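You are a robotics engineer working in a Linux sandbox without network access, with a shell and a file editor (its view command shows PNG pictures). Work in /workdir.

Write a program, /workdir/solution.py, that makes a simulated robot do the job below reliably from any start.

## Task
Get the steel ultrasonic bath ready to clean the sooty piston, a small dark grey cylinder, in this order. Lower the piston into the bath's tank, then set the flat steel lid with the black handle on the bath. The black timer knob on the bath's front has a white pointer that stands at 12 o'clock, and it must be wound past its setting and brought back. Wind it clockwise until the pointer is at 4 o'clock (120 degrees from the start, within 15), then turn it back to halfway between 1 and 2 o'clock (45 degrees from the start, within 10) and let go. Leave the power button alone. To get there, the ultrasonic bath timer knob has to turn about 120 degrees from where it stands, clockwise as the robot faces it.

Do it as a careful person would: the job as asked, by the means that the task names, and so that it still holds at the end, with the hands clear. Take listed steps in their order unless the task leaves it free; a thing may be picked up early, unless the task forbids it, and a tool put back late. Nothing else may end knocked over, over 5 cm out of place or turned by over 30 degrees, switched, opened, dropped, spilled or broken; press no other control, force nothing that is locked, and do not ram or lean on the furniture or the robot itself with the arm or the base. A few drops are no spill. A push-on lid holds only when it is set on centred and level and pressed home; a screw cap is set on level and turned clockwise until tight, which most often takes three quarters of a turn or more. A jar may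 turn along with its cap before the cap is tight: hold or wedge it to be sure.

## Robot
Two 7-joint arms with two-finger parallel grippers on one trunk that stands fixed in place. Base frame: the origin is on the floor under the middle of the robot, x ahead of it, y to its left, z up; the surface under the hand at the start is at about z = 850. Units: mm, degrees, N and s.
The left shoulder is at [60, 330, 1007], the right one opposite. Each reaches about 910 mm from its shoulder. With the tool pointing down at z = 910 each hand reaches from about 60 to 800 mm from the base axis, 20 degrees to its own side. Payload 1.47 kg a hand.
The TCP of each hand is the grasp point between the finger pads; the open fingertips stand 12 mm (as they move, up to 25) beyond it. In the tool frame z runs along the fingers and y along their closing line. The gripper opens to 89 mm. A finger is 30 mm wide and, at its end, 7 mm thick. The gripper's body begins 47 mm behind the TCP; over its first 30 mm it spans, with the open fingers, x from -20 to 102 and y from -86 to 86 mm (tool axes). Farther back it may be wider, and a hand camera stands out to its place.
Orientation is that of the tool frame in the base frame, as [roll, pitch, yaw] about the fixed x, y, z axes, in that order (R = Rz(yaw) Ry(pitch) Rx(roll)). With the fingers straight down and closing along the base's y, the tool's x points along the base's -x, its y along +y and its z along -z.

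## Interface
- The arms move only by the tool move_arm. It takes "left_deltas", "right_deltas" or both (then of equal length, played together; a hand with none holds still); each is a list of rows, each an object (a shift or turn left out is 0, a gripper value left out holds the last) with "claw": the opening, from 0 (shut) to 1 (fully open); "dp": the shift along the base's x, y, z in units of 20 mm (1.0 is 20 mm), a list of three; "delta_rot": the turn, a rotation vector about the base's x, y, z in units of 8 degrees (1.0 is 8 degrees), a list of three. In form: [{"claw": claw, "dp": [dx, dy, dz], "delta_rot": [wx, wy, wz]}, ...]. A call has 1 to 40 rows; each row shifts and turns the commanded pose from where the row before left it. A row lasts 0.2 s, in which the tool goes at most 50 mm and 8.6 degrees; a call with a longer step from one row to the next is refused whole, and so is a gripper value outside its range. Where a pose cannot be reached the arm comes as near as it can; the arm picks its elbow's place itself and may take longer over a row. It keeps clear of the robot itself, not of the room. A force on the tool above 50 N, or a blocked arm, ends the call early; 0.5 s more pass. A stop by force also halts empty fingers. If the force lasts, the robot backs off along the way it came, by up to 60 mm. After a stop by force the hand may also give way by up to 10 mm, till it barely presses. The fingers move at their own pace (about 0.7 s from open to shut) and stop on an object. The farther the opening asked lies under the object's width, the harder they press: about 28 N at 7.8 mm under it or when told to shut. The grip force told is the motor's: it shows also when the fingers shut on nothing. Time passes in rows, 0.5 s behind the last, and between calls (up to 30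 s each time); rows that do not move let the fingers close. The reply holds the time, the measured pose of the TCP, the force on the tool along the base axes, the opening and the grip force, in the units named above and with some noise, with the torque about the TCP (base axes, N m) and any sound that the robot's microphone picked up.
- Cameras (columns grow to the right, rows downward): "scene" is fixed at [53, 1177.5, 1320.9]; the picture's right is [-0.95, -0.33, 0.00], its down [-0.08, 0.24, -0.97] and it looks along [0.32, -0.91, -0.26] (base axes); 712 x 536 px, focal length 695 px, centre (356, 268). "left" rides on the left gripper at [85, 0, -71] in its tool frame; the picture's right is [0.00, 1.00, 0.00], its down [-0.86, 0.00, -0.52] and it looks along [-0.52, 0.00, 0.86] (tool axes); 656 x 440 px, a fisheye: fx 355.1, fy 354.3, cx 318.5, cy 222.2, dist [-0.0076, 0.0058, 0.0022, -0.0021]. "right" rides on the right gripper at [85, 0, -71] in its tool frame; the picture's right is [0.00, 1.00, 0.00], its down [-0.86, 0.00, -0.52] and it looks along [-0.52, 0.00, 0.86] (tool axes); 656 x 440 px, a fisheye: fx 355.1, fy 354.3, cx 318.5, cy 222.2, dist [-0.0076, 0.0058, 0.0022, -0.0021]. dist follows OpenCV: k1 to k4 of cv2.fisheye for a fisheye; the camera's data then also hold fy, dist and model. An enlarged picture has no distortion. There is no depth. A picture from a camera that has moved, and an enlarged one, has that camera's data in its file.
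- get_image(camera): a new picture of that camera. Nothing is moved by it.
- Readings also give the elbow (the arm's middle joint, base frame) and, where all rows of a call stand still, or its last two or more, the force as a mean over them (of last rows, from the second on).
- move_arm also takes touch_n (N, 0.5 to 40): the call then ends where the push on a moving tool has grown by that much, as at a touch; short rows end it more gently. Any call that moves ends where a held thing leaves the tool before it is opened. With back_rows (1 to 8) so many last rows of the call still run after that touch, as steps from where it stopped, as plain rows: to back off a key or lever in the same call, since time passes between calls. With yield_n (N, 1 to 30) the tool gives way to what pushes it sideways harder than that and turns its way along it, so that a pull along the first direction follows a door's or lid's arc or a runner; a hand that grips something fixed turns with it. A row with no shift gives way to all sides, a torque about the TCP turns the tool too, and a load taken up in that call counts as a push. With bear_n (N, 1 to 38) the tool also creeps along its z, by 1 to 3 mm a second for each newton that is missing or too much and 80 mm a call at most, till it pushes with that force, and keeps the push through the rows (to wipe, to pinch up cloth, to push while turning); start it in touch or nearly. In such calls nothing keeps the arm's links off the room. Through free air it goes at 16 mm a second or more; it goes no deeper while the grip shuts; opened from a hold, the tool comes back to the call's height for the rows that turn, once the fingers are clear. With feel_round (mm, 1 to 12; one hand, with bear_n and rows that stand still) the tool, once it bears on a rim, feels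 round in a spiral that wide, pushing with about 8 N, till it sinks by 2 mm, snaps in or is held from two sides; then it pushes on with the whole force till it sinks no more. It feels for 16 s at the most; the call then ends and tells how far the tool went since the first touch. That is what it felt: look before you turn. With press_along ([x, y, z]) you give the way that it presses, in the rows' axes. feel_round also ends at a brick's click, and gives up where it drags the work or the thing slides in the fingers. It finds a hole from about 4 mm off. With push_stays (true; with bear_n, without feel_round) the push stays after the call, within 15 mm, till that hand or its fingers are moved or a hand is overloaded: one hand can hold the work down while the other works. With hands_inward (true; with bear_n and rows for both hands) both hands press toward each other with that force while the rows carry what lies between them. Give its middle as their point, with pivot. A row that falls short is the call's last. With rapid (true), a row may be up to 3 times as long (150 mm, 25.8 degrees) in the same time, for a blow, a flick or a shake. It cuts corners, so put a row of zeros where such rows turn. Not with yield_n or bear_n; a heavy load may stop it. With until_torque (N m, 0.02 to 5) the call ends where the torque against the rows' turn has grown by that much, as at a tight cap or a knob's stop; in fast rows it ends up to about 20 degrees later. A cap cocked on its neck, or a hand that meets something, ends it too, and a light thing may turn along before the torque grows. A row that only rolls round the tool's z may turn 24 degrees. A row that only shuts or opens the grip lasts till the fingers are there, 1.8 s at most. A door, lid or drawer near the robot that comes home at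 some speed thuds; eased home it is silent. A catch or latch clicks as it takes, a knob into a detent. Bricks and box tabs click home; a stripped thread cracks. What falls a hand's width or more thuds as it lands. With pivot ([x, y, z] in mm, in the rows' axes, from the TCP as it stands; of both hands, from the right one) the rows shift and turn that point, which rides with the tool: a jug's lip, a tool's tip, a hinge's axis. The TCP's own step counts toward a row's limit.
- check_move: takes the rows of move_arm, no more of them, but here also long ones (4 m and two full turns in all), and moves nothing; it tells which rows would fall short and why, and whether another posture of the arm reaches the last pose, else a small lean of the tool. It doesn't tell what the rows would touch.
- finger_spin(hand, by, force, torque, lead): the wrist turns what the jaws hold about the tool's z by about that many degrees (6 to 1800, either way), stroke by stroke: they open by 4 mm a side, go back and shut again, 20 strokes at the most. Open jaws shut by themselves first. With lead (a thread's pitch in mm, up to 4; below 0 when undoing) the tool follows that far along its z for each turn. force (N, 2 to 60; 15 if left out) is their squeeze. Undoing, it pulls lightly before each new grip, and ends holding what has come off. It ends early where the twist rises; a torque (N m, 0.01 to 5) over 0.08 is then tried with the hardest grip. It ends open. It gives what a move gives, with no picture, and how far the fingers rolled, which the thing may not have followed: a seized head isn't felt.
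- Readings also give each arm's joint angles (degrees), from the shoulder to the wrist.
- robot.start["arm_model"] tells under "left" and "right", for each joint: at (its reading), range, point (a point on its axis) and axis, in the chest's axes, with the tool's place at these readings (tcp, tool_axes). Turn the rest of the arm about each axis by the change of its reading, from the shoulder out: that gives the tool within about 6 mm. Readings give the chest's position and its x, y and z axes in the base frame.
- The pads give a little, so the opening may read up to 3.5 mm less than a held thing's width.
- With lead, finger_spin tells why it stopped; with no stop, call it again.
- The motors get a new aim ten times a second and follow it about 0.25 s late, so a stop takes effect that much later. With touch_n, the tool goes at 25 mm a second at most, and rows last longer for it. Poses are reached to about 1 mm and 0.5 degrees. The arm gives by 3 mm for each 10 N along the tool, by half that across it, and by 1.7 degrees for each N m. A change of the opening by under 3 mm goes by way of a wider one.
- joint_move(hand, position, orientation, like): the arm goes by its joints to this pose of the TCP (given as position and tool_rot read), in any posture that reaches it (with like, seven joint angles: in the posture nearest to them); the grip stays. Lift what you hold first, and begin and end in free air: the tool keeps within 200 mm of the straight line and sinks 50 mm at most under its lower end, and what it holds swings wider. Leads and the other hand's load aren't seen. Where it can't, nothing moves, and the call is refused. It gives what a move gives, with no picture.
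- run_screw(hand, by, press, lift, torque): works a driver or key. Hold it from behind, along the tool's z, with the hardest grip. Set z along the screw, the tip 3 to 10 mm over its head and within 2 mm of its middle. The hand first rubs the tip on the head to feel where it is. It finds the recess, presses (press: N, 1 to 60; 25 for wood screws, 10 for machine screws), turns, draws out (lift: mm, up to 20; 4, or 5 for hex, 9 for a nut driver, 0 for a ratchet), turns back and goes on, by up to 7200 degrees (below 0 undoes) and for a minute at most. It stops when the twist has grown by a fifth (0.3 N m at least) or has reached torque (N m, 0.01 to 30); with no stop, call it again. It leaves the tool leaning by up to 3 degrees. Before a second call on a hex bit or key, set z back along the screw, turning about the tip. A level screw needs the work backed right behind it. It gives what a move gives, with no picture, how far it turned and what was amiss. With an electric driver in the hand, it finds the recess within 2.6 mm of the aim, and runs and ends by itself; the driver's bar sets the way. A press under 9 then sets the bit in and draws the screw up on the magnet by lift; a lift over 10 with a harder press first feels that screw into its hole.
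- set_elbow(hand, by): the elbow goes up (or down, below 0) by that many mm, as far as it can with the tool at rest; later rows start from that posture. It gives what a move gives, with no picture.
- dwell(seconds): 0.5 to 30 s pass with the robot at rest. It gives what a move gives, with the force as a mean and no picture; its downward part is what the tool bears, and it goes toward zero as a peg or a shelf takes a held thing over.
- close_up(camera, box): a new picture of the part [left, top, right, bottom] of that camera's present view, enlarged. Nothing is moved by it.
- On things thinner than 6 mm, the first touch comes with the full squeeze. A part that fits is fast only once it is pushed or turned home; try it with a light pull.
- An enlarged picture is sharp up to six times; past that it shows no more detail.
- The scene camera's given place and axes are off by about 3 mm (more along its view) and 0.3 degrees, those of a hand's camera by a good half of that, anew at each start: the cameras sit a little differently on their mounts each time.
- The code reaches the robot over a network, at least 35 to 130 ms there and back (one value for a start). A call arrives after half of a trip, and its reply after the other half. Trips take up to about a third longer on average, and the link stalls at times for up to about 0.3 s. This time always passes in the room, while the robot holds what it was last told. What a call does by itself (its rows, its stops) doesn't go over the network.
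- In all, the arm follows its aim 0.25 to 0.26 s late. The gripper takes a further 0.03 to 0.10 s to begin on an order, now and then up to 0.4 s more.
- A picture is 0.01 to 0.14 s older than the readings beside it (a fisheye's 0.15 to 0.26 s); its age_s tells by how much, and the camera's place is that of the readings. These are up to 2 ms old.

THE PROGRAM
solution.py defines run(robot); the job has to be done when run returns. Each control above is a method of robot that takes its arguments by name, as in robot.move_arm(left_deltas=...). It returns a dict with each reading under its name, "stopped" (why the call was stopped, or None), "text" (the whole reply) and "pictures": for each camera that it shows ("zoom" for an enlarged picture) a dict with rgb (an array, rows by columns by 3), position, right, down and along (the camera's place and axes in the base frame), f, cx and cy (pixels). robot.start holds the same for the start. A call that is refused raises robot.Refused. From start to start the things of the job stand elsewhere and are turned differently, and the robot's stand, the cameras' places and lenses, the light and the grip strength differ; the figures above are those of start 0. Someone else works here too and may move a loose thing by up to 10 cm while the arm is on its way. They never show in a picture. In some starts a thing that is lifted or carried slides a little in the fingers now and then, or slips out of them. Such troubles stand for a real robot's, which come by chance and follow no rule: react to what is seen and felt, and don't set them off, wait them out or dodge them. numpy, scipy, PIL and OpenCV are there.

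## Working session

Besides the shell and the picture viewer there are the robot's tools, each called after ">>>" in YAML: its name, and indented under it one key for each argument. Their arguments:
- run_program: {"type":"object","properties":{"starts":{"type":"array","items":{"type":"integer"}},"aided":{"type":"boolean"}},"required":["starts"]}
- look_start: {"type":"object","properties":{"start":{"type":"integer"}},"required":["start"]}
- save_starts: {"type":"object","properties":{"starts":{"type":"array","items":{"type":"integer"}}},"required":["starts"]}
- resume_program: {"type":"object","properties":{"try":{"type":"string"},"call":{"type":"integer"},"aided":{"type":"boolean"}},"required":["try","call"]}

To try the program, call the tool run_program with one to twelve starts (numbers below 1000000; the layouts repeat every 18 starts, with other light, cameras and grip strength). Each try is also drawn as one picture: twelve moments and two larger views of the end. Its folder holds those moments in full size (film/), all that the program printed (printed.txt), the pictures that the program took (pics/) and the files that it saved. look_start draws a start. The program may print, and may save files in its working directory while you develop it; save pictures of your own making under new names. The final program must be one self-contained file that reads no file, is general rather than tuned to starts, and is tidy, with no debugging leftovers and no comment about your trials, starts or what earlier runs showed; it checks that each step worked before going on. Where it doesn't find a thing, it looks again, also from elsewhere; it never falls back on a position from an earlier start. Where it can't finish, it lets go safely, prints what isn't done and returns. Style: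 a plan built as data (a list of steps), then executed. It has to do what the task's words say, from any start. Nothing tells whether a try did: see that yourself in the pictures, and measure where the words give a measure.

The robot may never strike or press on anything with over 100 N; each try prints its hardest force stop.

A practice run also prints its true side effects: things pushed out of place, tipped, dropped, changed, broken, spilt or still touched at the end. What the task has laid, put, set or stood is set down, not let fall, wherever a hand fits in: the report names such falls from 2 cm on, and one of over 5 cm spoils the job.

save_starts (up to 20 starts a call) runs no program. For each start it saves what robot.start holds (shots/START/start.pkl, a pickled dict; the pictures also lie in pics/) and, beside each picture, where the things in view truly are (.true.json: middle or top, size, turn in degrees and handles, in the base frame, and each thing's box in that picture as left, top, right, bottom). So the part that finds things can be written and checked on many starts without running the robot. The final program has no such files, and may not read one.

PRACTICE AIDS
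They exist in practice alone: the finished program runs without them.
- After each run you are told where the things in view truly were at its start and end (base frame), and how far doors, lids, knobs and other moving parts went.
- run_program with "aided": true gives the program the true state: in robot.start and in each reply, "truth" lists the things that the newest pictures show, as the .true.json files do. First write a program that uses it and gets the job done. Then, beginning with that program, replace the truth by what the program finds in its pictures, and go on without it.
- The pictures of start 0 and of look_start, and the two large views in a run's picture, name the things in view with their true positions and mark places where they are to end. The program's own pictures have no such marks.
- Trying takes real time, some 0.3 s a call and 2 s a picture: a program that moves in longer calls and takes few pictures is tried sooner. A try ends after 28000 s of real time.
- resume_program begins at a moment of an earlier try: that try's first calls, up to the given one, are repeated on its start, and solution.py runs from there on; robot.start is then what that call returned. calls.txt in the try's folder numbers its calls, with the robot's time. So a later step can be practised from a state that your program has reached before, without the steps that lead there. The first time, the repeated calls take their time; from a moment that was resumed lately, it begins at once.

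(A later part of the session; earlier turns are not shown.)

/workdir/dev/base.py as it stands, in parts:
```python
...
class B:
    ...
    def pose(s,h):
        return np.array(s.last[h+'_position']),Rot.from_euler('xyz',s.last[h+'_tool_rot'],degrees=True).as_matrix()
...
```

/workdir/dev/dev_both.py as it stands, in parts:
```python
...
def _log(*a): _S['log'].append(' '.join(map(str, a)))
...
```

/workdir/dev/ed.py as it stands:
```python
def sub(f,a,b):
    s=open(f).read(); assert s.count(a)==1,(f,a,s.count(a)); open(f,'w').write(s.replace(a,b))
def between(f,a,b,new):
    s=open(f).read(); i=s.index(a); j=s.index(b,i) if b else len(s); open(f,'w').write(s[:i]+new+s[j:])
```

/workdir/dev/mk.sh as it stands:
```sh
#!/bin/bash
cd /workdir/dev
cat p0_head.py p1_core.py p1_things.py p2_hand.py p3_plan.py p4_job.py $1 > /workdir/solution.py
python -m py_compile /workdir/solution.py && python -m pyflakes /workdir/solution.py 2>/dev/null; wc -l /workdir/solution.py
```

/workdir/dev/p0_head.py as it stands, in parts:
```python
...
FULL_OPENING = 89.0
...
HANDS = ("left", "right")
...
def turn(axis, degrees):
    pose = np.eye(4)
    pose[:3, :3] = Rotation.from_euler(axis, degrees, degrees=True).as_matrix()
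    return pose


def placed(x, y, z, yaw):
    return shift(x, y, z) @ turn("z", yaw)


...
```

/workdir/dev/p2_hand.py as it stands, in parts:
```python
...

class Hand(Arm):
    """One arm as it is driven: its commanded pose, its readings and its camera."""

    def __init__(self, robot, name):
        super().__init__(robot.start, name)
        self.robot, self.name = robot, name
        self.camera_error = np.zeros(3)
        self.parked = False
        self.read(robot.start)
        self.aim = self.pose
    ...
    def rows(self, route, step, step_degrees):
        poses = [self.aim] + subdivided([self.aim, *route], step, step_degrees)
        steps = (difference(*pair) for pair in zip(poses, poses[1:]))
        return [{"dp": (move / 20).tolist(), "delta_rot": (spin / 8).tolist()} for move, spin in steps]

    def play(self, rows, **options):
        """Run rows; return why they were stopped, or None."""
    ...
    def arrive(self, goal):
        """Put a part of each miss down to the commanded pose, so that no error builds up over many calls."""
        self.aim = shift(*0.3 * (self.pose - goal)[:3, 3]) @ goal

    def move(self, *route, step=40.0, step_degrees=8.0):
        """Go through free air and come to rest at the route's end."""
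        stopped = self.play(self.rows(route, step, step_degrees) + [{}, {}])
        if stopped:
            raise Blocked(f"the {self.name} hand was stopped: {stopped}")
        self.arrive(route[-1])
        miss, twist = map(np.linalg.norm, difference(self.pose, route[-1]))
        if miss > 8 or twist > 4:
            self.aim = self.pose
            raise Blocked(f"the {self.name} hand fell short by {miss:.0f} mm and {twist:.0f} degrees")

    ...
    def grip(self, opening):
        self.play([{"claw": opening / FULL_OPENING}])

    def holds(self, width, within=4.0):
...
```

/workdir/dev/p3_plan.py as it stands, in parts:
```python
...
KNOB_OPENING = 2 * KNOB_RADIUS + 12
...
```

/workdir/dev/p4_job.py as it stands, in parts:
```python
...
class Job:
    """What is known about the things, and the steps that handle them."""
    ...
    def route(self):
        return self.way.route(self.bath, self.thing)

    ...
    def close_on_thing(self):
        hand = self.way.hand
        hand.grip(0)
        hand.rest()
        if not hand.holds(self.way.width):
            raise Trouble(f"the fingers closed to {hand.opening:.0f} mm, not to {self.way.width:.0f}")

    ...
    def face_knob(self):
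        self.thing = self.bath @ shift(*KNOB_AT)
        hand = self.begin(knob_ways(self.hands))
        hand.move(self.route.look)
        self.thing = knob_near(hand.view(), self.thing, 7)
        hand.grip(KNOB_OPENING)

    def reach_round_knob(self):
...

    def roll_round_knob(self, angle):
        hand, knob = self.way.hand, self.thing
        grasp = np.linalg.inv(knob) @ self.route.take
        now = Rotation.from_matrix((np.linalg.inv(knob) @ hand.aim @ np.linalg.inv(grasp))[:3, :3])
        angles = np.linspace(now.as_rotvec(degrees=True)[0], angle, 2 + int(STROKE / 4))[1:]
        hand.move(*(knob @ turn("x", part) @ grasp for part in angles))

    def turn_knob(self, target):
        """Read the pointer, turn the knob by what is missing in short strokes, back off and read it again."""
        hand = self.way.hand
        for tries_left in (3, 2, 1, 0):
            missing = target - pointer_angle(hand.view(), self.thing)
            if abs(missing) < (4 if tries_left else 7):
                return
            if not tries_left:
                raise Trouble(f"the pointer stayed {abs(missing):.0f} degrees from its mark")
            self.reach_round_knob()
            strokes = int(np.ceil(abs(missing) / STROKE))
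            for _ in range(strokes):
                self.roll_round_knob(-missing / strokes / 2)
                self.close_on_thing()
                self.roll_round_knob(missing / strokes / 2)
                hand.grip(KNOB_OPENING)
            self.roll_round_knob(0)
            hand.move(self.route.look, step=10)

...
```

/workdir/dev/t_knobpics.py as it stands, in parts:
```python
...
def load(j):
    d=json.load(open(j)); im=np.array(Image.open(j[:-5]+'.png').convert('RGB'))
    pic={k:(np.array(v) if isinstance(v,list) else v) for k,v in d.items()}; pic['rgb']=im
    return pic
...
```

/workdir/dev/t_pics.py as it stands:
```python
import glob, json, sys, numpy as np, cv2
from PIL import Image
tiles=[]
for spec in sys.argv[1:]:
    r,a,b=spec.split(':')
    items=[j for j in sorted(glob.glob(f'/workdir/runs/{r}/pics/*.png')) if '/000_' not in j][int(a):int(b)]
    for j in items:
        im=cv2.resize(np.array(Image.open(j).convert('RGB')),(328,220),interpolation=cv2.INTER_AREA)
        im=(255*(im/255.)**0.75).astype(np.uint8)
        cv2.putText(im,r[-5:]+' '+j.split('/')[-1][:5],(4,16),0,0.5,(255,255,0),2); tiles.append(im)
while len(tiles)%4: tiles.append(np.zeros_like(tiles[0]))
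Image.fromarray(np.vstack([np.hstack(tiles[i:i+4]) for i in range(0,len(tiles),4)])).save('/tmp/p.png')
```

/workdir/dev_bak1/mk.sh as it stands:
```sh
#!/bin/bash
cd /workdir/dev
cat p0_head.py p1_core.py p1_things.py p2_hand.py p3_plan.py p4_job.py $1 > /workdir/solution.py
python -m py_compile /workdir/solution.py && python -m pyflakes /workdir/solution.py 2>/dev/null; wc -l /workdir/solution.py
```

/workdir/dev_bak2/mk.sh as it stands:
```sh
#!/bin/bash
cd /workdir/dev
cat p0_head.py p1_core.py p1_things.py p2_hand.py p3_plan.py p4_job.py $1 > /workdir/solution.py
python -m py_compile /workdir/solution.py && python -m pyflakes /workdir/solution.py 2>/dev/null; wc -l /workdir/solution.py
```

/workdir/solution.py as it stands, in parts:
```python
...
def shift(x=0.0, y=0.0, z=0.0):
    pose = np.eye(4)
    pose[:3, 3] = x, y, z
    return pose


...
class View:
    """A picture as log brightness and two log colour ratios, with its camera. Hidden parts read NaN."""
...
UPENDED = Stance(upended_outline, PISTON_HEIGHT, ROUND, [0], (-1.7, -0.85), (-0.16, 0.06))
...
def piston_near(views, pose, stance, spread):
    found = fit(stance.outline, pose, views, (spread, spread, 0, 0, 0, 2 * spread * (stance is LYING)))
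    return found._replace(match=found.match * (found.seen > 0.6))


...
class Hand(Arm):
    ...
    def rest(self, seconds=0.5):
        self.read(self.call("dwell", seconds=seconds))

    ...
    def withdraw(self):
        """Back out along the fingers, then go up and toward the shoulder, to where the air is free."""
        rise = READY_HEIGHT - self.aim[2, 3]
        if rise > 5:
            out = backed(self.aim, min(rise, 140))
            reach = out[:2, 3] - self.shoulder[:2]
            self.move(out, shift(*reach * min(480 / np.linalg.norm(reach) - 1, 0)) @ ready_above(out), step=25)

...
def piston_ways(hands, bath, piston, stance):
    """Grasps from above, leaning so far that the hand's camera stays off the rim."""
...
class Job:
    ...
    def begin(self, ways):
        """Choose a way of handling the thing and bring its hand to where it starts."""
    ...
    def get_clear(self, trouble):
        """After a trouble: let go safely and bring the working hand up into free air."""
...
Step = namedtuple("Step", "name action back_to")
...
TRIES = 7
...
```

View /tmp/g.png

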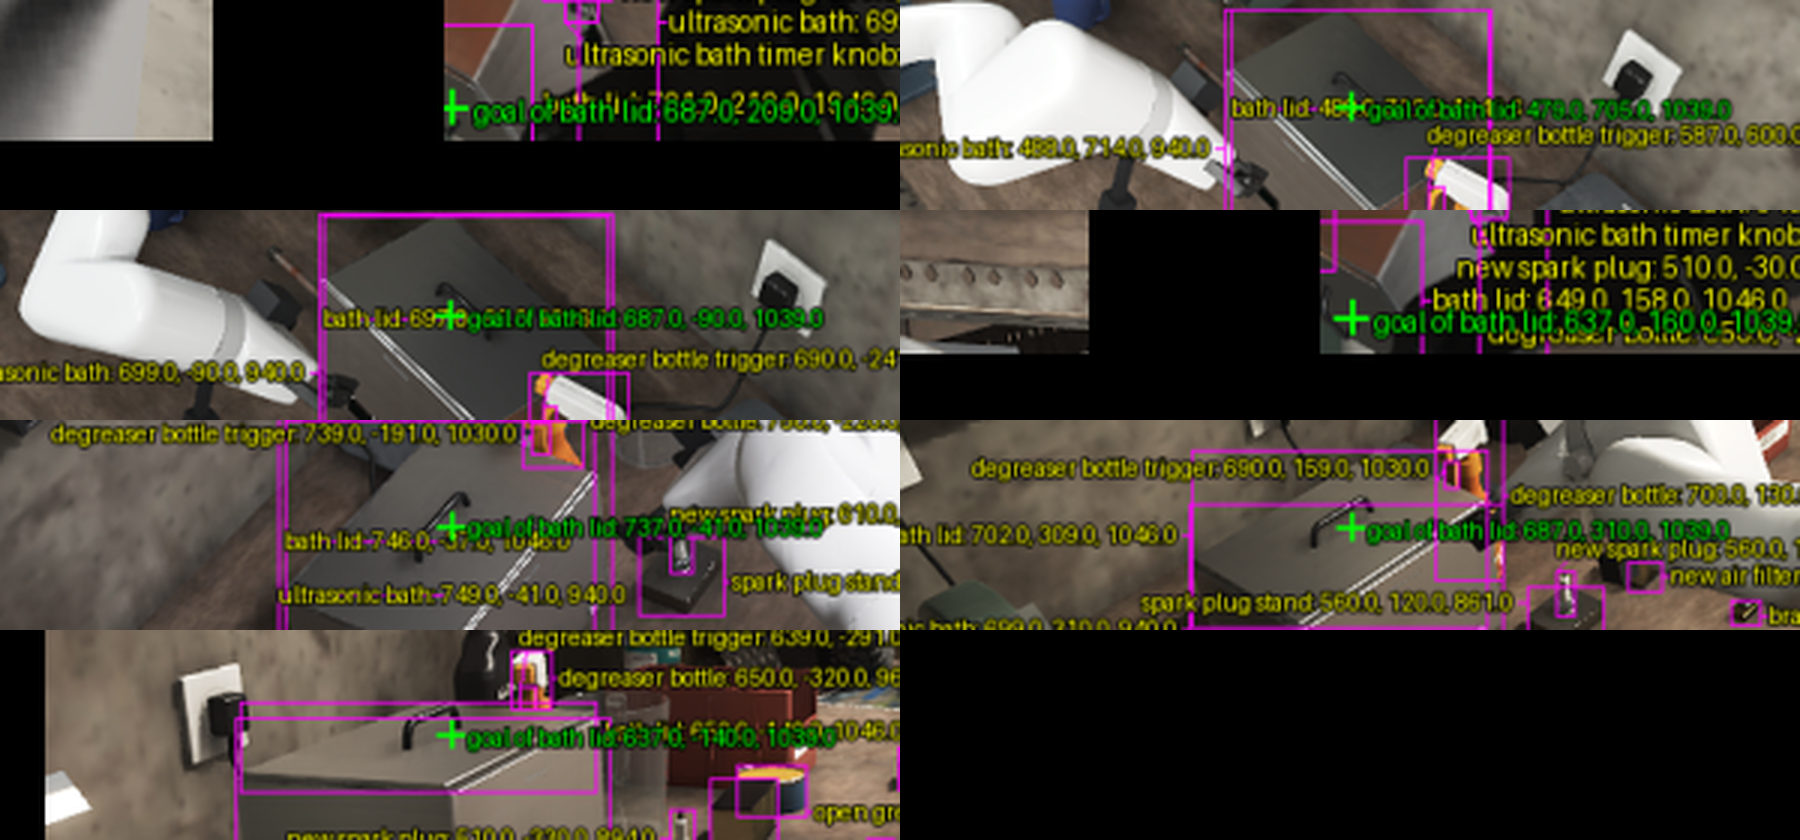

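View /tmp/k.png

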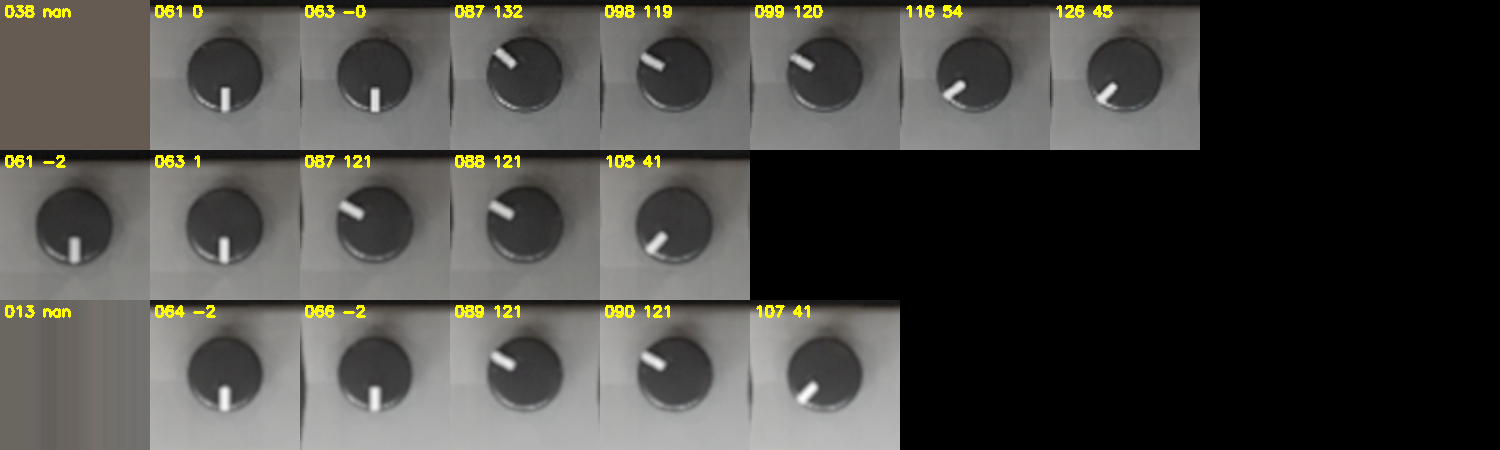

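```bash
cd /workdir/dev && cat dev_knob.py; cat > dev_kn2.py <<'EOF'

# ================= DEV: knob only, true angle after each move
def _tk(job, tag):
    h = job.way.hand
    r = h.robot.get_image(camera='scene'); t = {t['name']: t for t in r.get('truth') or []}.get('ultrasonic bath timer knob')
    if not t:
        r = h.robot.get_image(camera=h.name); t = {t['name']: t for t in r.get('truth') or []}.get('ultrasonic bath timer knob')
    g = np.linalg.inv(job.thing) @ job.route.take
    own = np.linalg.inv(job.thing) @ h.pose @ np.linalg.inv(g)
    _log('      KNOB', tag, t and t.get('now'), 'hand', Rotation.from_matrix(own[:3, :3]).as_rotvec(degrees=True), 'off', own[:3, 3], 'true c', t and np.array(t['centre']) - job.thing[:3, 3])
_roll = Job.roll_round_knob
def roll(self, a): _tk(self, 'before roll'); _roll(self, a); _tk(self, 'rolled %.0f' % a)
Job.roll_round_knob = roll
EOF
cat dev_tail.py dev_kn2.py > dev_both.py; ./mk.sh dev_both.py
```

```text
# ================= DEV knob
np.set_printoptions(precision=1, suppress=True, linewidth=200)
_L = []; _J = [None]
def _true(hand):
    r = hand.robot.get_image(camera=hand.name)
    return {t['name']: t for t in r.get('truth') or []}.get('ultrasonic bath timer knob', {}).get('now')
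def _wrapm(name):
    f = getattr(Hand, name)
    def g(self, *a, **k):
        out = f(self, *a, **k); j = _J[0]
        if j and j.way and j.way.hand is self and j.thing is not None:
            mv, sp = difference(self.aim, self.pose); K = j.thing[:3, :3]
            roll = Rotation.from_matrix((np.linalg.inv(j.thing) @ self.pose @ np.linalg.inv(np.linalg.inv(j.thing) @ j.route.take))[:3, :3]).as_rotvec(degrees=True)[0]
            _L.append(' '.join(map(str, (name[:4], 'roll %5.1f' % roll, 'err', mv @ K, sp @ K, 'F', self.force @ K, 'w', self.opening, 'true', _true(self)))))
        return out
    setattr(Hand, name, g)
for _n in ('move', 'feel', 'grip', 'rest'): _wrapm(_n)
_pa = pointer_angle
def pointer_angle(v, k):
    a = _pa(v, k); _L.append('    pointer %.1f knob %s' % (a, k[:3, 3])); return a
def run(robot):
    pics = {c: robot.get_image(camera=c) for c in HANDS}
    st = dict(robot.start); st.update(pics['right']); st['pictures'] = {c: pics[c]['pictures'][c] for c in HANDS}
    robot.start = st
    job = _J[0] = Job(robot)
    job.bath = placed(*BATH0)
    try:
        job.face_knob(); _L.append(str((job.way.hand.name, job.way.kind)))
        job.turn_knob(WOUND); job.turn_knob(SETTING)
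        for t in (120, 45, 55, 45, 35, 45): job.turn_knob(t)
    except Trouble as e: print(e)
    finally: open('log.txt', 'w').write('\n'.join(_L))
BATH0 = (649.5, 160, 1030, 0)
1411 /workdir/solution.py
```

>>> run_program:
  starts: [90013]
  aided: true

```text
start 90013: the program ran to its end; ended at 280 s after 178 calls; force stops 0; side effects: none; picture: runs/030_start90013/film.png
truly, at the start (base frame, mm): sooty piston middle [247.0, -105.0, 873.0], turned -79.0 degrees; bath lid middle [410.0, 317.0, 866.0], turned -90.0 degrees; ultrasonic bath middle [650.0, 160.0, 940.0], turned -90.0 degrees; ultrasonic bath timer knob middle [553.0, 126.0, 882.0], turned to 0.0 degrees (shut 0.0, open 270.0); degreaser bottle trigger middle [640.0, 9.0, 1030.0], turned to -0.0 degrees (shut 0.0, open 20.0); brass jet block middle [350.0, -180.0, 858.0], turned -90.0 degrees; new spark plug middle [510.0, -30.0, 894.0], turned -90.0 degrees
truly, at the end (base frame, mm): bath lid middle [649.0, 158.0, 1046.0], turned -90.0 degrees; ultrasonic bath middle [649.0, 160.0, 940.0], turned -90.0 degrees; ultrasonic bath timer knob middle [553.0, 126.0, 882.0], turned to 44.8 degrees (shut 0.0, open 270.0); degreaser bottle trigger middle [640.0, 9.0, 1030.0], turned to -0.0 degrees (shut 0.0, open 20.0); ultrasonic bath power button middle [559.0, 65.0, 876.0], slid to -0.0 (shut 0.0, open 2.0); new spark plug middle [510.0, -30.0, 894.0], turned -90.0 degrees; spark plug stand middle [510.0, -30.0, 861.0], turned -90.0 degrees; degreaser bottle middle [650.0, -20.0, 962.0], turned -70.0 degrees; spare sprocket middle [350.0, -650.0, 852.0], turned -90.0 degrees; sponge middle [350.0, -500.0, 866.0]; brass jet block middle [350.0, -180.0, 858.0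], turned -90.0 degrees; new air filter middle [500.0, -200.0, 877.0], turned -86.0 degrees
truly, parts that move: ultrasonic bath timer knob turns from 0 (shut) to 270 (open) degrees: 0 at the start, 0 to 119.7 on the way, 44.8 at the end; degreaser bottle trigger turns from 0 (shut) to 20 (open) degrees: -0 at the start, -0 to -0 on the way, -0 at the end; ultrasonic bath power button slides from 0 (shut) to 2 (open) mm: -0 at the start, -0 to -0 on the way, -0 at the end; vice jaw slides from 0 (shut) to 80 (open) mm: 0 at the start, 0 to 0 on the way, 0 at the end; vice screw bar turns from 0 (shut) to 200 (open) degrees: 0 at the start, 0 to 0 on the way, 0 at the end; bottom third small-parts cabinet drawer slides from 0 (shut) to 125 (open) mm: 0 at the start, 0 to 0 on the way, 0 at the end; bottom second small-parts cabinet drawer slides from 0 (shut) to 125 (open) mm: 0 at the start, 0 to 0 on the way, 0 at the end; bottom right small-parts cabinet drawer slides from 0 (shut) to 125 (open) mm: 0 at the start, 0 to 0 on the way, 0 at the end
Could not pick up the piston: it slipped out of the left hand.
Could not lower the piston into the tank: it slipped out of the left hand.
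Could not see the piston in the tank: the piston is not to be seen in the tank.
Done: the piston is in the tank, the lid is on and the timer is set.
t 279.7 [-1, 119, 119, 54, 45]
```

```bash
cd /workdir/dev && sed -n '/# face the timer/,$p' ../runs/030_start90013/log.txt | grep -v "fit \|view" | cut -c1-150 | sed 's/ q \[.*//' | awk '!/l move_/ || /5.0/' | head -60
```

```text
# face the timer knob
   181.6 l joint 0  [ 429.2  126.  1139.8] F [ 0.7 -0.1  0. ] w 88.7
    check every row is in reach
    way left ('knob', 45) clear 12.0 cost 0.00
    ok cpu 0.6 bath [648.7 160.3] 0.1 thing [560.8 126.  881.2] 
# wind the knob to 4 o'clock
    pointer -1.0 0.0
   188.7 l move_ 12 5.0 [529.1 125.9 891.3] F [ 0.6  1.1 -1.1] w 34.3
      KNOB before roll 0.0 hand [ 0.1 -0.2  0.1] off [ 0.2  0.1 -0.2] true c [-7.8  0.   0.8]
      KNOB rolled -20 0.0 hand [-20.   -0.2   0.3] off [ 0.3 -0.1  0.8] true c [-7.8  0.   0.8]
   194.4 l dwell 0  [529.1 129.2 891.7] F [ 0.  -0.8  1.1] w 22.8
      KNOB before roll 0.0 hand [-20.   -0.2   0.3] off [ 0.3 -0.1  0.8] true c [-7.8  0.   0.8]
      KNOB rolled 20 40.2 hand [20.2 -0.3  0.4] off [ 0.5 -0.3  1. ] true c [-7.8  0.   0.8]
      KNOB before roll 40.2 hand [20.2 -0.3  0.4] off [ 0.2 -0.7  0.6] true c [-7.8  0.   0.8]
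      KNOB rolled -20 40.2 hand [-20.1  -0.2  -0. ] off [ 0.1 -0.2 -0.4] true c [-7.8  0.   0.8]
   205.5 l dwell 0  [529.  129.  890.8] F [ 0.4 -0.9  1.1] w 22.7
      KNOB before roll 39.8 hand [-20.1  -0.2  -0. ] off [ 0.1 -0.5 -0.1] true c [-7.8  0.   0.8]
      KNOB rolled 20 79.9 hand [20.3 -0.   0. ] off [0.2 0.3 0.1] true c [-7.8  0.   0.8]
      KNOB before roll 79.9 hand [20.3 -0.   0. ] off [ 0.2  0.4 -0. ] true c [-7.8  0.   0.8]
      KNOB rolled -20 79.9 hand [-20.   -0.2   0.5] off [0.5 0.1 0.2] true c [-7.8  0.   0.8]
   215.9 l dwell 0  [529.4 129.  891.3] F [-1.2 -1.9 -0.1] w 22.7
      KNOB before roll 79.5 hand [-20.1  -0.2   0.4] off [ 0.6 -0.3  0.4] true c [-7.8  0.   0.8]
      KNOB rolled 20 119.7 hand [20.1 -0.1  0.3] off [ 0.3 -0.1  0.6] true c [-7.8  0.   0.8]
      KNOB before roll 119.6 hand [20.1 -0.1  0.4] off [0.4 0.1 0.6] true c [-7.8  0.   0.8]
      KNOB rolled 0 119.6 hand [ 0.  -0.2  0.1] off [-0.6 -0.2 -0.2] true c [-7.8  0.   0.8]
    pointer 119.4 119.6
    ok cpu 0.8 bath [648.7 160.3] 0.1 thing [560.8 126.  881.2] 
# turn the knob back to its setting
    pointer 118.9 119.6
   230.1 l move_ 12 5.0 [527.9 126.6 891.4] F [-0.1  0.2  0.5] w 33.5
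      KNOB before roll 119.6 hand [ 0.  -0.2  0.1] off [-1.   0.7 -0.1] true c [-7.8  0.   0.8]
      KNOB rolled 18 119.6 hand [18.3 -0.2 -0. ] off [-0.4 -0.8  0.5] true c [-7.8  0.   0.8]
   235.9 l dwell 0  [528.1 123.  891.2] F [-0.1  2.6  0.3] w 22.9
      KNOB before roll 118.5 hand [18.3 -0.2  0.2] off [-0.8  0.4  0.3] true c [-7.8  0.   0.8]
      KNOB rolled -18 81.8 hand [-18.4  -0.5   0.1] off [-0.7 -0.2  0.5] true c [-7.8  0.   0.8]
      KNOB before roll 90.5 hand [-18.4   0.    0.2] off [-0.7 -0.  -0.9] true c [-7.8  0.   0.8]
      KNOB rolled 18 90.5 hand [18.5 -0.   0.2] off [-0.6  0.3  0.2] true c [-7.8  0.   0.8]
   246.3 l dwell 0  [528.3 122.8 891.2] F [-0.4 -0.2 -0.7] w 22.9
      KNOB before roll 90.5 hand [18.5 -0.   0.2] off [-0.6  0.3  0.2] true c [-7.8  0.   0.8]
      KNOB rolled -18 53.7 hand [-18.6  -0.2   0.1] off [-0.6 -0.2  0.4] true c [-7.8  0.   0.8]
      KNOB before roll 53.7 hand [-18.6  -0.3   0.2] off [ 0.5  0.1 -0.2] true c [-7.8  0.   0.8]
      KNOB rolled 0 53.7 hand [-0.1 -0.2  0.2] off [ 0.1 -0.  -0.4] true c [-7.8  0.   0.8]
    pointer 53.6 53.7
   259.9 l move_ 12 5.0 [527.8 125.9 891. ] F [-0.3  0.9  0.3] w 33.6
      KNOB before roll 53.7 hand [-0.1 -0.2  0.2] off [-1.1  0.  -0.5] true c [-7.8  0.   0.8]
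      KNOB rolled 4 53.7 hand [4.5 0.  0.3] off [-0.  -0.1 -0.5] true c [-7.8  0.   0.8]
   265.6 l dwell 0  [528.9 125.1 891. ] F [-0.3  0.7  0.5] w 22.9
      KNOB before roll 53.4 hand [4.5 0.  0.3] off [-0.   0.1 -0.6] true c [-7.8  0.   0.8]
   269.1 l move_ 14  [528.7 126.3 891. ] F [0.1 3.5 0.1] w 22.9
      KNOB rolled -4 44.8 hand [-4.2 -0.2  0.3] off [-0.2 -0.2 -0.5] true c [-7.8  0.   0.8]
      KNOB before roll 44.8 hand [-4.2 -0.2  0.3] off [-0.3 -1.1 -0.2] true c [-7.8  0.   0.8]
      KNOB rolled 0 44.8 hand [-0.1 -0.3  0.3] off [ 0.1 -1.4  0.4] true c [-7.8  0.   0.8]
    pointer 44.8 44.8
    ok cpu 0.9 bath [648.7 160.3] 0.1 thing [560.8 126.  881.2] 
# take the hand away
    ok cpu 0.0 bath [648.7 160.3] 0.1 thing [560.8 126.  881.2] 
```

```bash
cd /workdir/dev && grep -n "181\.\|17[5-9]\.[0-9] s" ../runs/030_start90013/calls.txt; cat > dev_kn3.py <<'EOF'

# ================= DEV knob strokes
np.set_printoptions(precision=1, suppress=True, linewidth=200)
def _true(hand):
    for cam in ('scene', hand.name):
        r = hand.robot.get_image(camera=cam)
        a = {t['name']: t for t in r.get('truth') or []}.get('ultrasonic bath timer knob', {}).get('now')
        if a is not None: return a
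def strokeA(job, by):
    job.roll_round_knob(-by / 2); job.close_on_thing(); job.roll_round_knob(by / 2); job.way.hand.grip(KNOB_OPENING)
def _arc(job, a, b):
    g = np.linalg.inv(job.thing) @ job.route.take
    return [job.thing @ turn('x', p) @ g for p in np.linspace(a, b, 12)[1:]]
def strokeB(job, by):
    h = job.way.hand
    job.roll_round_knob(-by / 2)
    arc_ = _arc(job, -by / 2, by / 2)
    h.play([{'claw': 0}, {}] + h.rows(arc_, 40, 8) + [{}, {}, {'claw': KNOB_OPENING / FULL_OPENING}]); h.arrive(arc_[-1])
def strokeC(job, by):
    h = job.way.hand
    g = np.linalg.inv(job.thing) @ job.route.take
    now = Rotation.from_matrix((np.linalg.inv(job.thing) @ h.aim @ np.linalg.inv(g))[:3, :3]).as_rotvec(degrees=True)[0]
    a1, a2 = _arc(job, now, -by / 2), _arc(job, -by / 2, by / 2)
    r1 = h.rows(a1, 40, 8); h.aim = a1[-1]
    h.play(r1 + [{}, {}, {'claw': 0}, {}] + h.rows(a2, 40, 8) + [{}, {}, {'claw': KNOB_OPENING / FULL_OPENING}]); h.arrive(a2[-1])
def run(robot):
    pics = {c: robot.get_image(camera=c) for c in HANDS}
    st = dict(robot.start); st.update(pics['right']); st['pictures'] = {c: pics[c]['pictures'][c] for c in HANDS}
    robot.start = st
    job = Job(robot); job.bath = placed(649.5, 160, 1030, 0)
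    job.face_knob(); job.reach_round_knob(); h = job.way.hand
    strokeA(job, 20); a = _true(h)
    for name, f in (('A', strokeA), ('B', strokeB), ('C', strokeC)):
        errs = []
        for k in range(48):
            by = 40 if (k // 3) % 2 == 0 else -40
            if a + by < 5: by = 40
            f(job, by); b = _true(h); errs.append(b - a - by); a = b
        errs = np.array(errs); print(name, 'sd %.2f max %.1f' % (errs.std(), np.abs(errs).max()), errs, a)
EOF
./mk.sh dev_kn3.py
```

```text
96:96 175.5 s move_arm
97:97 175.6 s get_image
98:98 181.6 s joint_move
99:99 181.7 s check_move
1365 /workdir/solution.py
```

>>> resume_program:
  try: "030_start90013"
  call: 97
  aided: true

```text
start 90013: the program ran to its end; ended at 1405 s after 544 calls; force stops 0; side effects: none; picture: runs/031_start90013/film.png
truly, at the start (base frame, mm): sooty piston middle [247.0, -105.0, 873.0], turned -79.0 degrees; bath lid middle [410.0, 317.0, 866.0], turned -90.0 degrees; ultrasonic bath middle [650.0, 160.0, 940.0], turned -90.0 degrees; ultrasonic bath timer knob middle [553.0, 126.0, 882.0], turned to 0.0 degrees (shut 0.0, open 270.0); degreaser bottle trigger middle [640.0, 9.0, 1030.0], turned to -0.0 degrees (shut 0.0, open 20.0); brass jet block middle [350.0, -180.0, 858.0], turned -90.0 degrees; new spark plug middle [510.0, -30.0, 894.0], turned -90.0 degrees
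truly, at the end (base frame, mm): sooty piston middle [303.0, -72.0, 870.0], turned -68.0 degrees; bath lid middle [647.0, 157.0, 1046.0], turned -90.0 degrees; ultrasonic bath middle [647.0, 159.0, 940.0], turned -90.0 degrees; ultrasonic bath timer knob middle [550.0, 126.0, 882.0], turned to 50.1 degrees (shut 0.0, open 270.0); ultrasonic bath power button middle [556.0, 65.0, 876.0], slid to -0.0 (shut 0.0, open 2.0); new spark plug middle [510.0, -30.0, 894.0], turned -90.0 degrees; spark plug stand middle [510.0, -30.0, 861.0], turned -90.0 degrees; degreaser bottle middle [650.0, -20.0, 962.0], turned -70.0 degrees; degreaser bottle trigger middle [640.0, 9.0, 1030.0], turned to -0.0 degrees (shut 0.0, open 20.0); wheel spindle middle [644.0, 410.0, 859.0], turned -88.0 degrees; new air filter middle [500.0, -200.0, 877.0], turned -86.0 degrees; ultrasonic bath cord middle [853.0, 27.0, 886.0]; spare sprocket middle [350.0, -650.0, 852.0], turned -90.0 degrees; brass jet block middle [350.0, -180.0, 858.0], turned -90.0 degrees; sponge middle [350.0, -500.0, 866.0]; kitchen scale tare button middle [754.0, -155.0, 869.0], slid to -0.0 (shut 0.0, open 2.0)
truly, parts that move: ultrasonic bath timer knob turns from 0 (shut) to 270 (open) degrees: 0 at the start, 0 to 199 on the way, 50.1 at the end; degreaser bottle trigger turns from 0 (shut) to 20 (open) degrees: -0 at the start, -0 to -0 on the way, -0 at the end; ultrasonic bath power button slides from 0 (shut) to 2 (open) mm: -0 at the start, -0 to -0 on the way, -0 at the end; vice jaw slides from 0 (shut) to 80 (open) mm: 0 at the start, 0 to 0 on the way, 0 at the end; vice screw bar turns from 0 (shut) to 200 (open) degrees: 0 at the start, 0 to 0 on the way, 0 at the end; bottom third small-parts cabinet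 drawer slides from 0 (shut) to 125 (open) mm: 0 at the start, 0 to 0 on the way, 0 at the end; bottom second small-parts cabinet drawer slides from 0 (shut) to 125 (open) mm: 0 at the start, 0 to 0 on the way, 0 at the end; bottom right small-parts cabinet drawer slides from 0 (shut) to 125 (open) mm: 0 at the start, 0 to 0 on the way, 0 at the end
A sd 2.43 max 9.5 [-0.5 -0.8 -0.4 -8.9  0.  -9.5  0.3 -0.9 -0.2  0.  -1.5 -0.1  1.2 -0.3  0.5 -0.7  0.3 -0.4 -0.3  0.2 -1.1 -0.5 -0.3  0.1  0.1  0.1 -1.  -2.  -0.2 -0.1  0.1 -0.5 -1.  -1.  -1.4 -0.8  0.4 -1.3 -8.2
 -0.2 -0.3 -0.9 -8.6 -0.5 -0.6 -0.3  2.1 -0.5] 49.7
B sd 0.85 max 2.7 [ 0.7 -1.2  0.3 -0.4  0.5  0.2  0.  -0.3 -0.7 -0.7  2.2 -0.2  0.3 -0.6 -0.8 -0.3  1.3 -0.7  0.1 -0.6 -0.3 -0.2  1.8  0.2  0.2 -1.1 -0.5 -0.4  1.6 -0.3  0.2 -0.6 -0.4 -0.2  1.1 -0.4 -0.2 -0.9 -0.2
 -0.7  2.7  0.   0.2 -0.6 -1.  -0.5  1.5 -0.2] 49.6
C sd 0.82 max 2.9 [-0.1  0.1 -0.8 -0.1  1.  -0.6  0.5 -0.3 -0.7 -0.2  1.7  0.4 -0.1 -0.5 -0.9 -0.6  1.7  0.1  0.1 -0.8 -0.7 -0.5  1.5  0.1  0.  -0.7 -0.1 -0.9  1.8 -0.2 -0.1  0.3 -0.6 -0.6  0.9 -0.3 -0.1 -0.4 -0.9
 -0.5  2.9 -0.1 -0.1 -0.6 -0.2 -0.6  1.2  0.1] 50.1
```

```bash
cd /workdir/dev && python - <<'EOF'
from ed import *
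sub('p2_hand.py', '''    def move(self, *route, step=40.0, step_degrees=8.0):
        """Go through free air and come to rest at the route's end."""
        stopped = self.play(self.rows(route, step, step_degrees) + [{}, {}])
''', '''    def move(self, *route, step=40.0, step_degrees=8.0, before=(), after=()):
        """Go through free air and come to rest at the route's end, with further rows before and after it."""
        stopped = self.play([*before, *self.rows(route, step, step_degrees), {}, {}, *after])
''')
sub('p2_hand.py', '''        self.play([{"claw": opening / FULL_OPENING}])
''', '''        self.play([grip_row(opening)])
''')
sub('p2_hand.py', '''class Hand(Arm):
''', '''def grip_row(opening):
    return {"claw": opening / FULL_OPENING}


class Hand(Arm):
''')
sub('p4_job.py', '''    def roll_round_knob(self, angle):
''', '''    def roll_round_knob(self, angle, **grips):
''')
sub('p4_job.py', '''        hand.move(*(knob @ turn("x", part) @ grasp for part in angles))
''', '''        hand.move(*(knob @ turn("x", part) @ grasp for part in angles), **grips)

    def stroke_knob(self, angle):
        """Shut, turn and open in one call, so that the hand stays steady while it has the knob."""
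        self.roll_round_knob(-angle / 2)
        self.roll_round_knob(angle / 2, before=[grip_row(0), {}], after=[grip_row(KNOB_OPENING)])
''')
sub('p4_job.py', '''                self.roll_round_knob(-missing / strokes / 2)
                self.close_on_thing()
                self.roll_round_knob(missing / strokes / 2)
                hand.grip(KNOB_OPENING)
''', '''                self.stroke_knob(missing / strokes)
''')
EOF
./mk.sh; cd ..; sed -n 28,72p runs/029_start90009/calls.txt | tr '\n' ';'; python dev/t_pics.py 029_start90009:4:16; python - <<'EOF'
import glob, json, numpy as np
for j in sorted(glob.glob('/workdir/runs/029_start90009/pics/*.json'))[3:22]:
    d=json.load(open(j)); print(j[-14:], np.round(d['position']), np.round(d['along'],2))
EOF
```

```text
1332 /workdir/solution.py
28 51.5 s move_arm;29 54.5 s move_arm;30 55.5 s dwell;31 56.6 s move_arm;32 58.2 s move_arm;33 59.3 s move_arm;34 61.7 s move_arm;35 61.7 s get_image;36 63.5 s move_arm;37 66.1 s dwell;38 66.9 s move_arm;39 67.6 s move_arm;40 69.5 s joint_move;41 70.6 s dwell;42 70.6 s get_image;43 77.8 s joint_move;44 77.8 s check_move;45 79.6 s move_arm;46 80.6 s dwell;47 81.4 s move_arm;48 83.9 s move_arm;49 86.8 s joint_move;50 87.8 s dwell;51 87.9 s get_image;52 94.3 s joint_move;53 94.4 s check_move;54 96.2 s move_arm;55 96.2 s get_image;56 97.4 s move_arm;57 98.8 s move_arm;58 100.9 s move_arm;59 101.0 s get_image;60 102.7 s move_arm;61 103.7 s dwell;62 106.1 s move_arm;63 109.8 s move_arm;64 109.9 s get_image;65 116.7 s move_arm;66 118.0 s move_arm;67 118.9 s move_arm;68 121.9 s move_arm;69 123.0 s move_arm;70 123.0 s get_image;71 124.8 s move_arm;72 132.3 s joint_move;/008_left.json [ 332. -105. 1092.] [-0.16  0.26 -0.95]
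/013_left.json [ 334. -107.  984.] [-0.16  0.26 -0.95]
/021_left.json [ 297.  -48. 1314.] [-0.12  0.18 -0.98]
/026_left.json [ 347. -159. 1092.] [-0.15  0.27 -0.95]
/031_left.json [ 347. -160.  983.] [-0.15  0.27 -0.95]
/043_left.json [ 741.  208. 1194.] [-0.21  0.   -0.98]
/051_left.json [ 490.  135. 1313.] [-0.2   0.09 -0.98]
/062_left.json [ 489.  135. 1314.] [-0.2   0.09 -0.98]
/067_left.json [ 581.  148. 1106.] [-0.07 -0.16 -0.98]
/072_left.json [581. 151. 996.] [-0.07 -0.16 -0.98]
/078_left.json [ 732.  211. 1207.] [-0.07  0.   -1.  ]
/086_left.json [ 730.  210. 1205.] [-0.08 -0.   -1.  ]
/092_left.json [ 491.  202. 1060.] [-0.24  0.5  -0.83]
/097_left.json [488. 237. 954.] [-0.24  0.5  -0.83]
/103_left.json [ 471.  152. 1164.] [ 0.21  0.51 -0.83]
/113_left.json [ 573.  101. 1248.] [ 0.21  0.52 -0.83]
/118_left.json [426. 176. 881.] [ 0.97 -0.   -0.24]
/120_left.json [426. 176. 881.] [ 0.97 -0.   -0.24]
/143_left.json [428. 176. 880.] [ 0.97  0.   -0.24]
```

View /tmp/p.png

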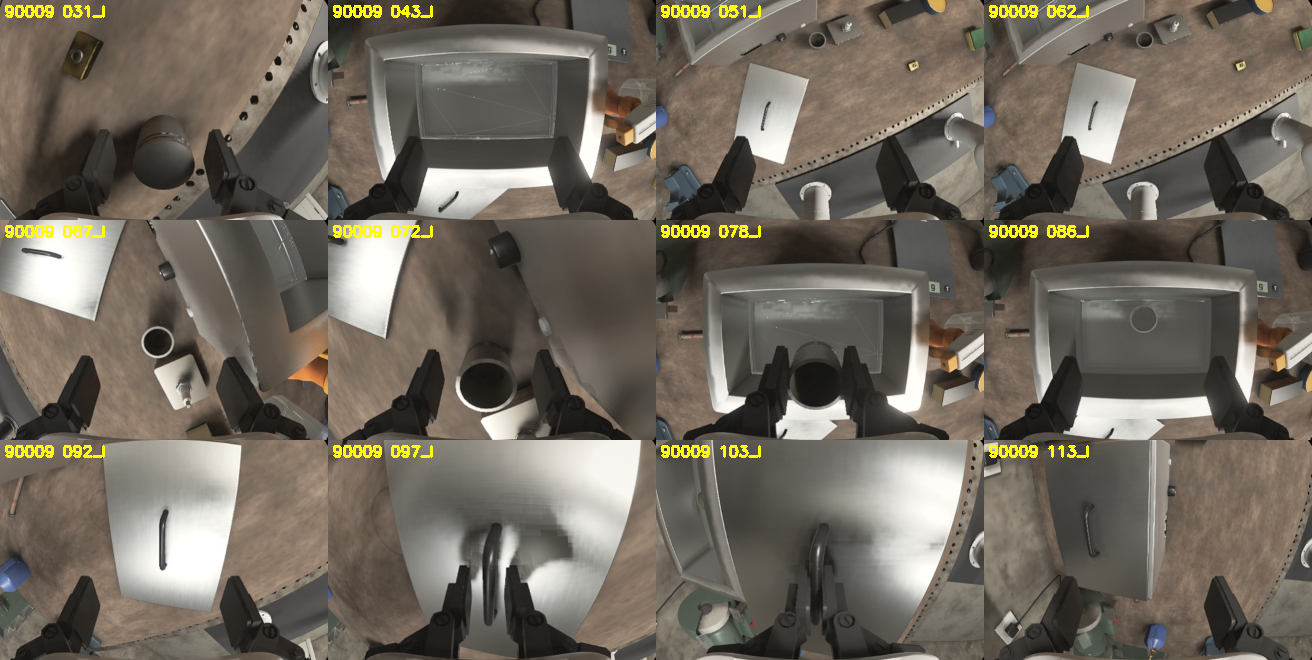

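```bash
cd /workdir/dev && python - <<'EOF'
import sys; sys.path.insert(0,'/workdir'); sys.path.insert(0,'.')
import solution as S, numpy as np
from t_knobpics import load
v=S.View(load('/workdir/runs/029_start90009/pics/067_left.json'))
best=None
for x in range(530,600,10):
  for y in range(50,130,10):
    f=S.piston_near([v],S.shift(x,y,873.5),S.UPENDED,8)
    if best is None or f.match>best.match: best=f
print(best.pose[:3,3],best.match)
EOF
cat > dev_short.py <<'EOF'

def _try(job):
    job.thing, job.stance = shift(*SPOT, 873.5), UPENDED
    for k in range(3):
        hand = job.begin(piston_ways(job.hands, job.bath, job.thing, job.stance))
        _log('ready', job.route.ready[:3, 3], 'hover', job.route.hover[:3, 3], 'z', job.route.hover[:3, 2])
        try:
            hand.move(job.route.hover); hand.rest(); hand.withdraw()
            job.blocked[hand.name, job.way.kind] += 1
        except Blocked as e:
            _log('!!', e); job.get_clear(e)
PLAN = [PLAN[0], Step('try', _try, 'try')]; TRIES = 1
EOF
```

```text
[557.88663239 101.93866485 873.5       ] 0.8195942938327788
```

```bash
cd /workdir/dev && (cat dev_short.py; echo "SPOT = (558, 102)"; cat dev_tail.py) > dev_both.py && ./mk.sh dev_both.py
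```

```text
1417 /workdir/solution.py
```

>>> run_program:
  starts: [90009]
  aided: true

```text
start 90009: the program ran to its end; ended at 39 s after 18 calls; force stops 0; side effects: none; picture: runs/032_start90009/film.png
truly, at the start (base frame, mm): sooty piston middle [296.0, -49.0, 873.0], turned -128.0 degrees; bath lid middle [437.0, 308.0, 866.0], turned 138.0 degrees; ultrasonic bath middle [700.0, 210.0, 940.0], turned -90.0 degrees; ultrasonic bath timer knob middle [603.0, 176.0, 882.0], turned to 0.0 degrees (shut 0.0, open 270.0); brass jet block middle [400.0, -130.0, 858.0], turned -90.0 degrees; new spark plug middle [560.0, 20.0, 894.0], turned -90.0 degrees; new air filter middle [550.0, -150.0, 877.0], turned -86.0 degrees; degreaser bottle trigger middle [690.0, 59.0, 1030.0], turned to -0.0 degrees (shut 0.0, open 20.0)
truly, at the end (base frame, mm): sooty piston middle [296.0, -49.0, 873.0], turned -128.0 degrees; bath lid middle [437.0, 308.0, 866.0], turned 138.0 degrees; ultrasonic bath middle [700.0, 209.0, 940.0], turned -90.0 degrees; ultrasonic bath timer knob middle [603.0, 176.0, 882.0], turned to 0.0 degrees (shut 0.0, open 270.0); degreaser bottle trigger middle [690.0, 59.0, 1030.0], turned to -0.0 degrees (shut 0.0, open 20.0); new spark plug middle [560.0, 20.0, 894.0], turned -90.0 degrees; spark plug stand middle [560.0, 20.0, 861.0], turned -90.0 degrees; degreaser bottle middle [700.0, 30.0, 962.0], turned -70.0 degrees; new air filter middle [550.0, -150.0, 877.0], turned -86.0 degrees; brass jet block middle [400.0, -130.0, 858.0], turned -90.0 degrees; spare sprocket middle [400.0, -600.0, 852.0], turned -90.0 degrees; measuring jug middle [700.0, -170.0, 922.0], turned -70.0 degrees; sponge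 middle [400.0, -450.0, 866.0]; spindle nut middle [698.0, 366.0, 859.0], turned 170.0 degrees
truly, parts that move: ultrasonic bath timer knob turns from 0 (shut) to 270 (open) degrees: 0 at the start, 0 to 0 on the way, 0 at the end; degreaser bottle trigger turns from 0 (shut) to 20 (open) degrees: -0 at the start, -0 to -0 on the way, -0 at the end; bottom right small-parts cabinet drawer slides from 0 (shut) to 125 (open) mm: 0 at the start, 0 to 0 on the way, 0 at the end
While getting clear: the left hand fell short by 19 mm and 3 degrees.
Done: the piston is in the tank, the lid is on and the timer is set.
t 38.7 None
```

```bash
cd /workdir && cut -c1-170 runs/032_start90009/log.txt; cd dev; ./mk.sh
```

```text
    fit pads [ 235.1  219.  1312.9] yaw 180.0 tilt 180.0 m 0.99 s 1.00
    fit pads [ 314.6  -61.5 1230.3] yaw -180.0 tilt 180.0 m 0.99 s 1.00
  view 0
  view 1
# find the bath
    ok cpu 4.4 bath [699.  209.4] -0.1 thing None 
# try
     9.1 r joint 0  [ 359.9 -270.  1149.5] F [-0.3 -0.1  0. ] w 88.9 q [ 10 -30   1 115   1  96  -1]  
    12.3 r move_ 13  [ 169.  -628.8 1149.2] F [0.  0.6 0.4] w 88.9 q [-20 -36 -31 113 -18  99  21]  
    17.6 l joint 0  [ 558.5  103.  1139.4] F [-0.7 -0.3 -0.2] w 88.9 q [ 34  19   0  67 -21  98  97]  
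    check every row is in reach
    way left ('piston', 40.0, 4) clear 2.3 cost 0.81
ready [ 558.2  102.5 1140. ] hover [ 558.2  102.5 1011.2] z [ 0.1  0.3 -0.9]
    19.4 l move_ 6  [ 557.7  101.1 1010.2] F [-3.   0.1  0.2] w 88.9 q [ 33  16   0  92 -21  77 104]  
    20.4 l dwell 0  [ 557.7  101.1 1010.2] F [-2.  -1.1 -0.2] w 88.9 q [ 33  16   0  92 -21  77 104]  
    23.2 l move_ 11  [ 478.2   94.8 1139.1] F [ 0.1  0.  -0.3] w 88.9 q [ 38   5   2  84 -21  96 104]  
    25.1 l joint 0  [ 558.2  102.5 1140.1] F [-0.2  0.7 -0.4] w 88.9 q [ 34  19   0  66 -21  98  97]  
    check every row is in reach
    way left ('piston', 40.0, 4) clear 2.3 cost 0.81
ready [ 558.2  102.5 1140. ] hover [ 558.2  102.5 1011.2] z [ 0.1  0.3 -0.9]
    26.9 l move_ 6  [ 556.5  103.6 1011.2] F [-1.4 -0.1 -0.1] w 88.9 q [ 33  15   0  92 -21  77 104]  
    27.9 l dwell 0  [ 556.5  103.4 1011.3] F [-1.8  1.1 -0.7] w 88.7 q [ 33  15   0  92 -21  77 104]  
    30.7 l move_ 11  [ 480.1   95.2 1140. ] F [ 0.8 -0.3  1.7] w 88.8 q [ 38   5   2  84 -20  96 104]  
    32.5 l joint 0  [ 558.3  102.7 1139.8] F [ 0.8 -0.3  0.2] w 88.8 q [ 34  19   0  66 -21  98  97]  
    check every row is in reach
    way left ('piston', 40.0, 4) clear 2.3 cost 0.81
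ready [ 558.2  102.5 1140. ] hover [ 558.2  102.5 1011.2] z [ 0.1  0.3 -0.9]
    34.3 l move_ 6  [ 564.1   99.3 1030.2] F [ 0.2  0.8 21.9] w 89.6 q [ 33  14   0  92 -22  75 105]  
!! the left hand fell short by 20 mm and 4 degrees
    35.4 l dwell 0  [ 564.    99.3 1030.2] F [-0.1  0.5 21.5] w 89.6 q [ 33  14   0  92 -22  75 105]  
    36.1 l move_ 1  [ 564.    99.3 1030.2] F [ 0.   0.1 21.2] w 89.6 q [ 33  14   0  92 -22  75 105]  
    38.7 l move_ 10  [ 476.   103.5 1122.3] F [-0.9  0.  -0.2] w 88.6 q [ 37   3   2  90 -20  93 104]  
    ok cpu 2.8 bath [699.  209.4] -0.1 thing [558.  102.  873.5] 
1332 /workdir/solution.py
```

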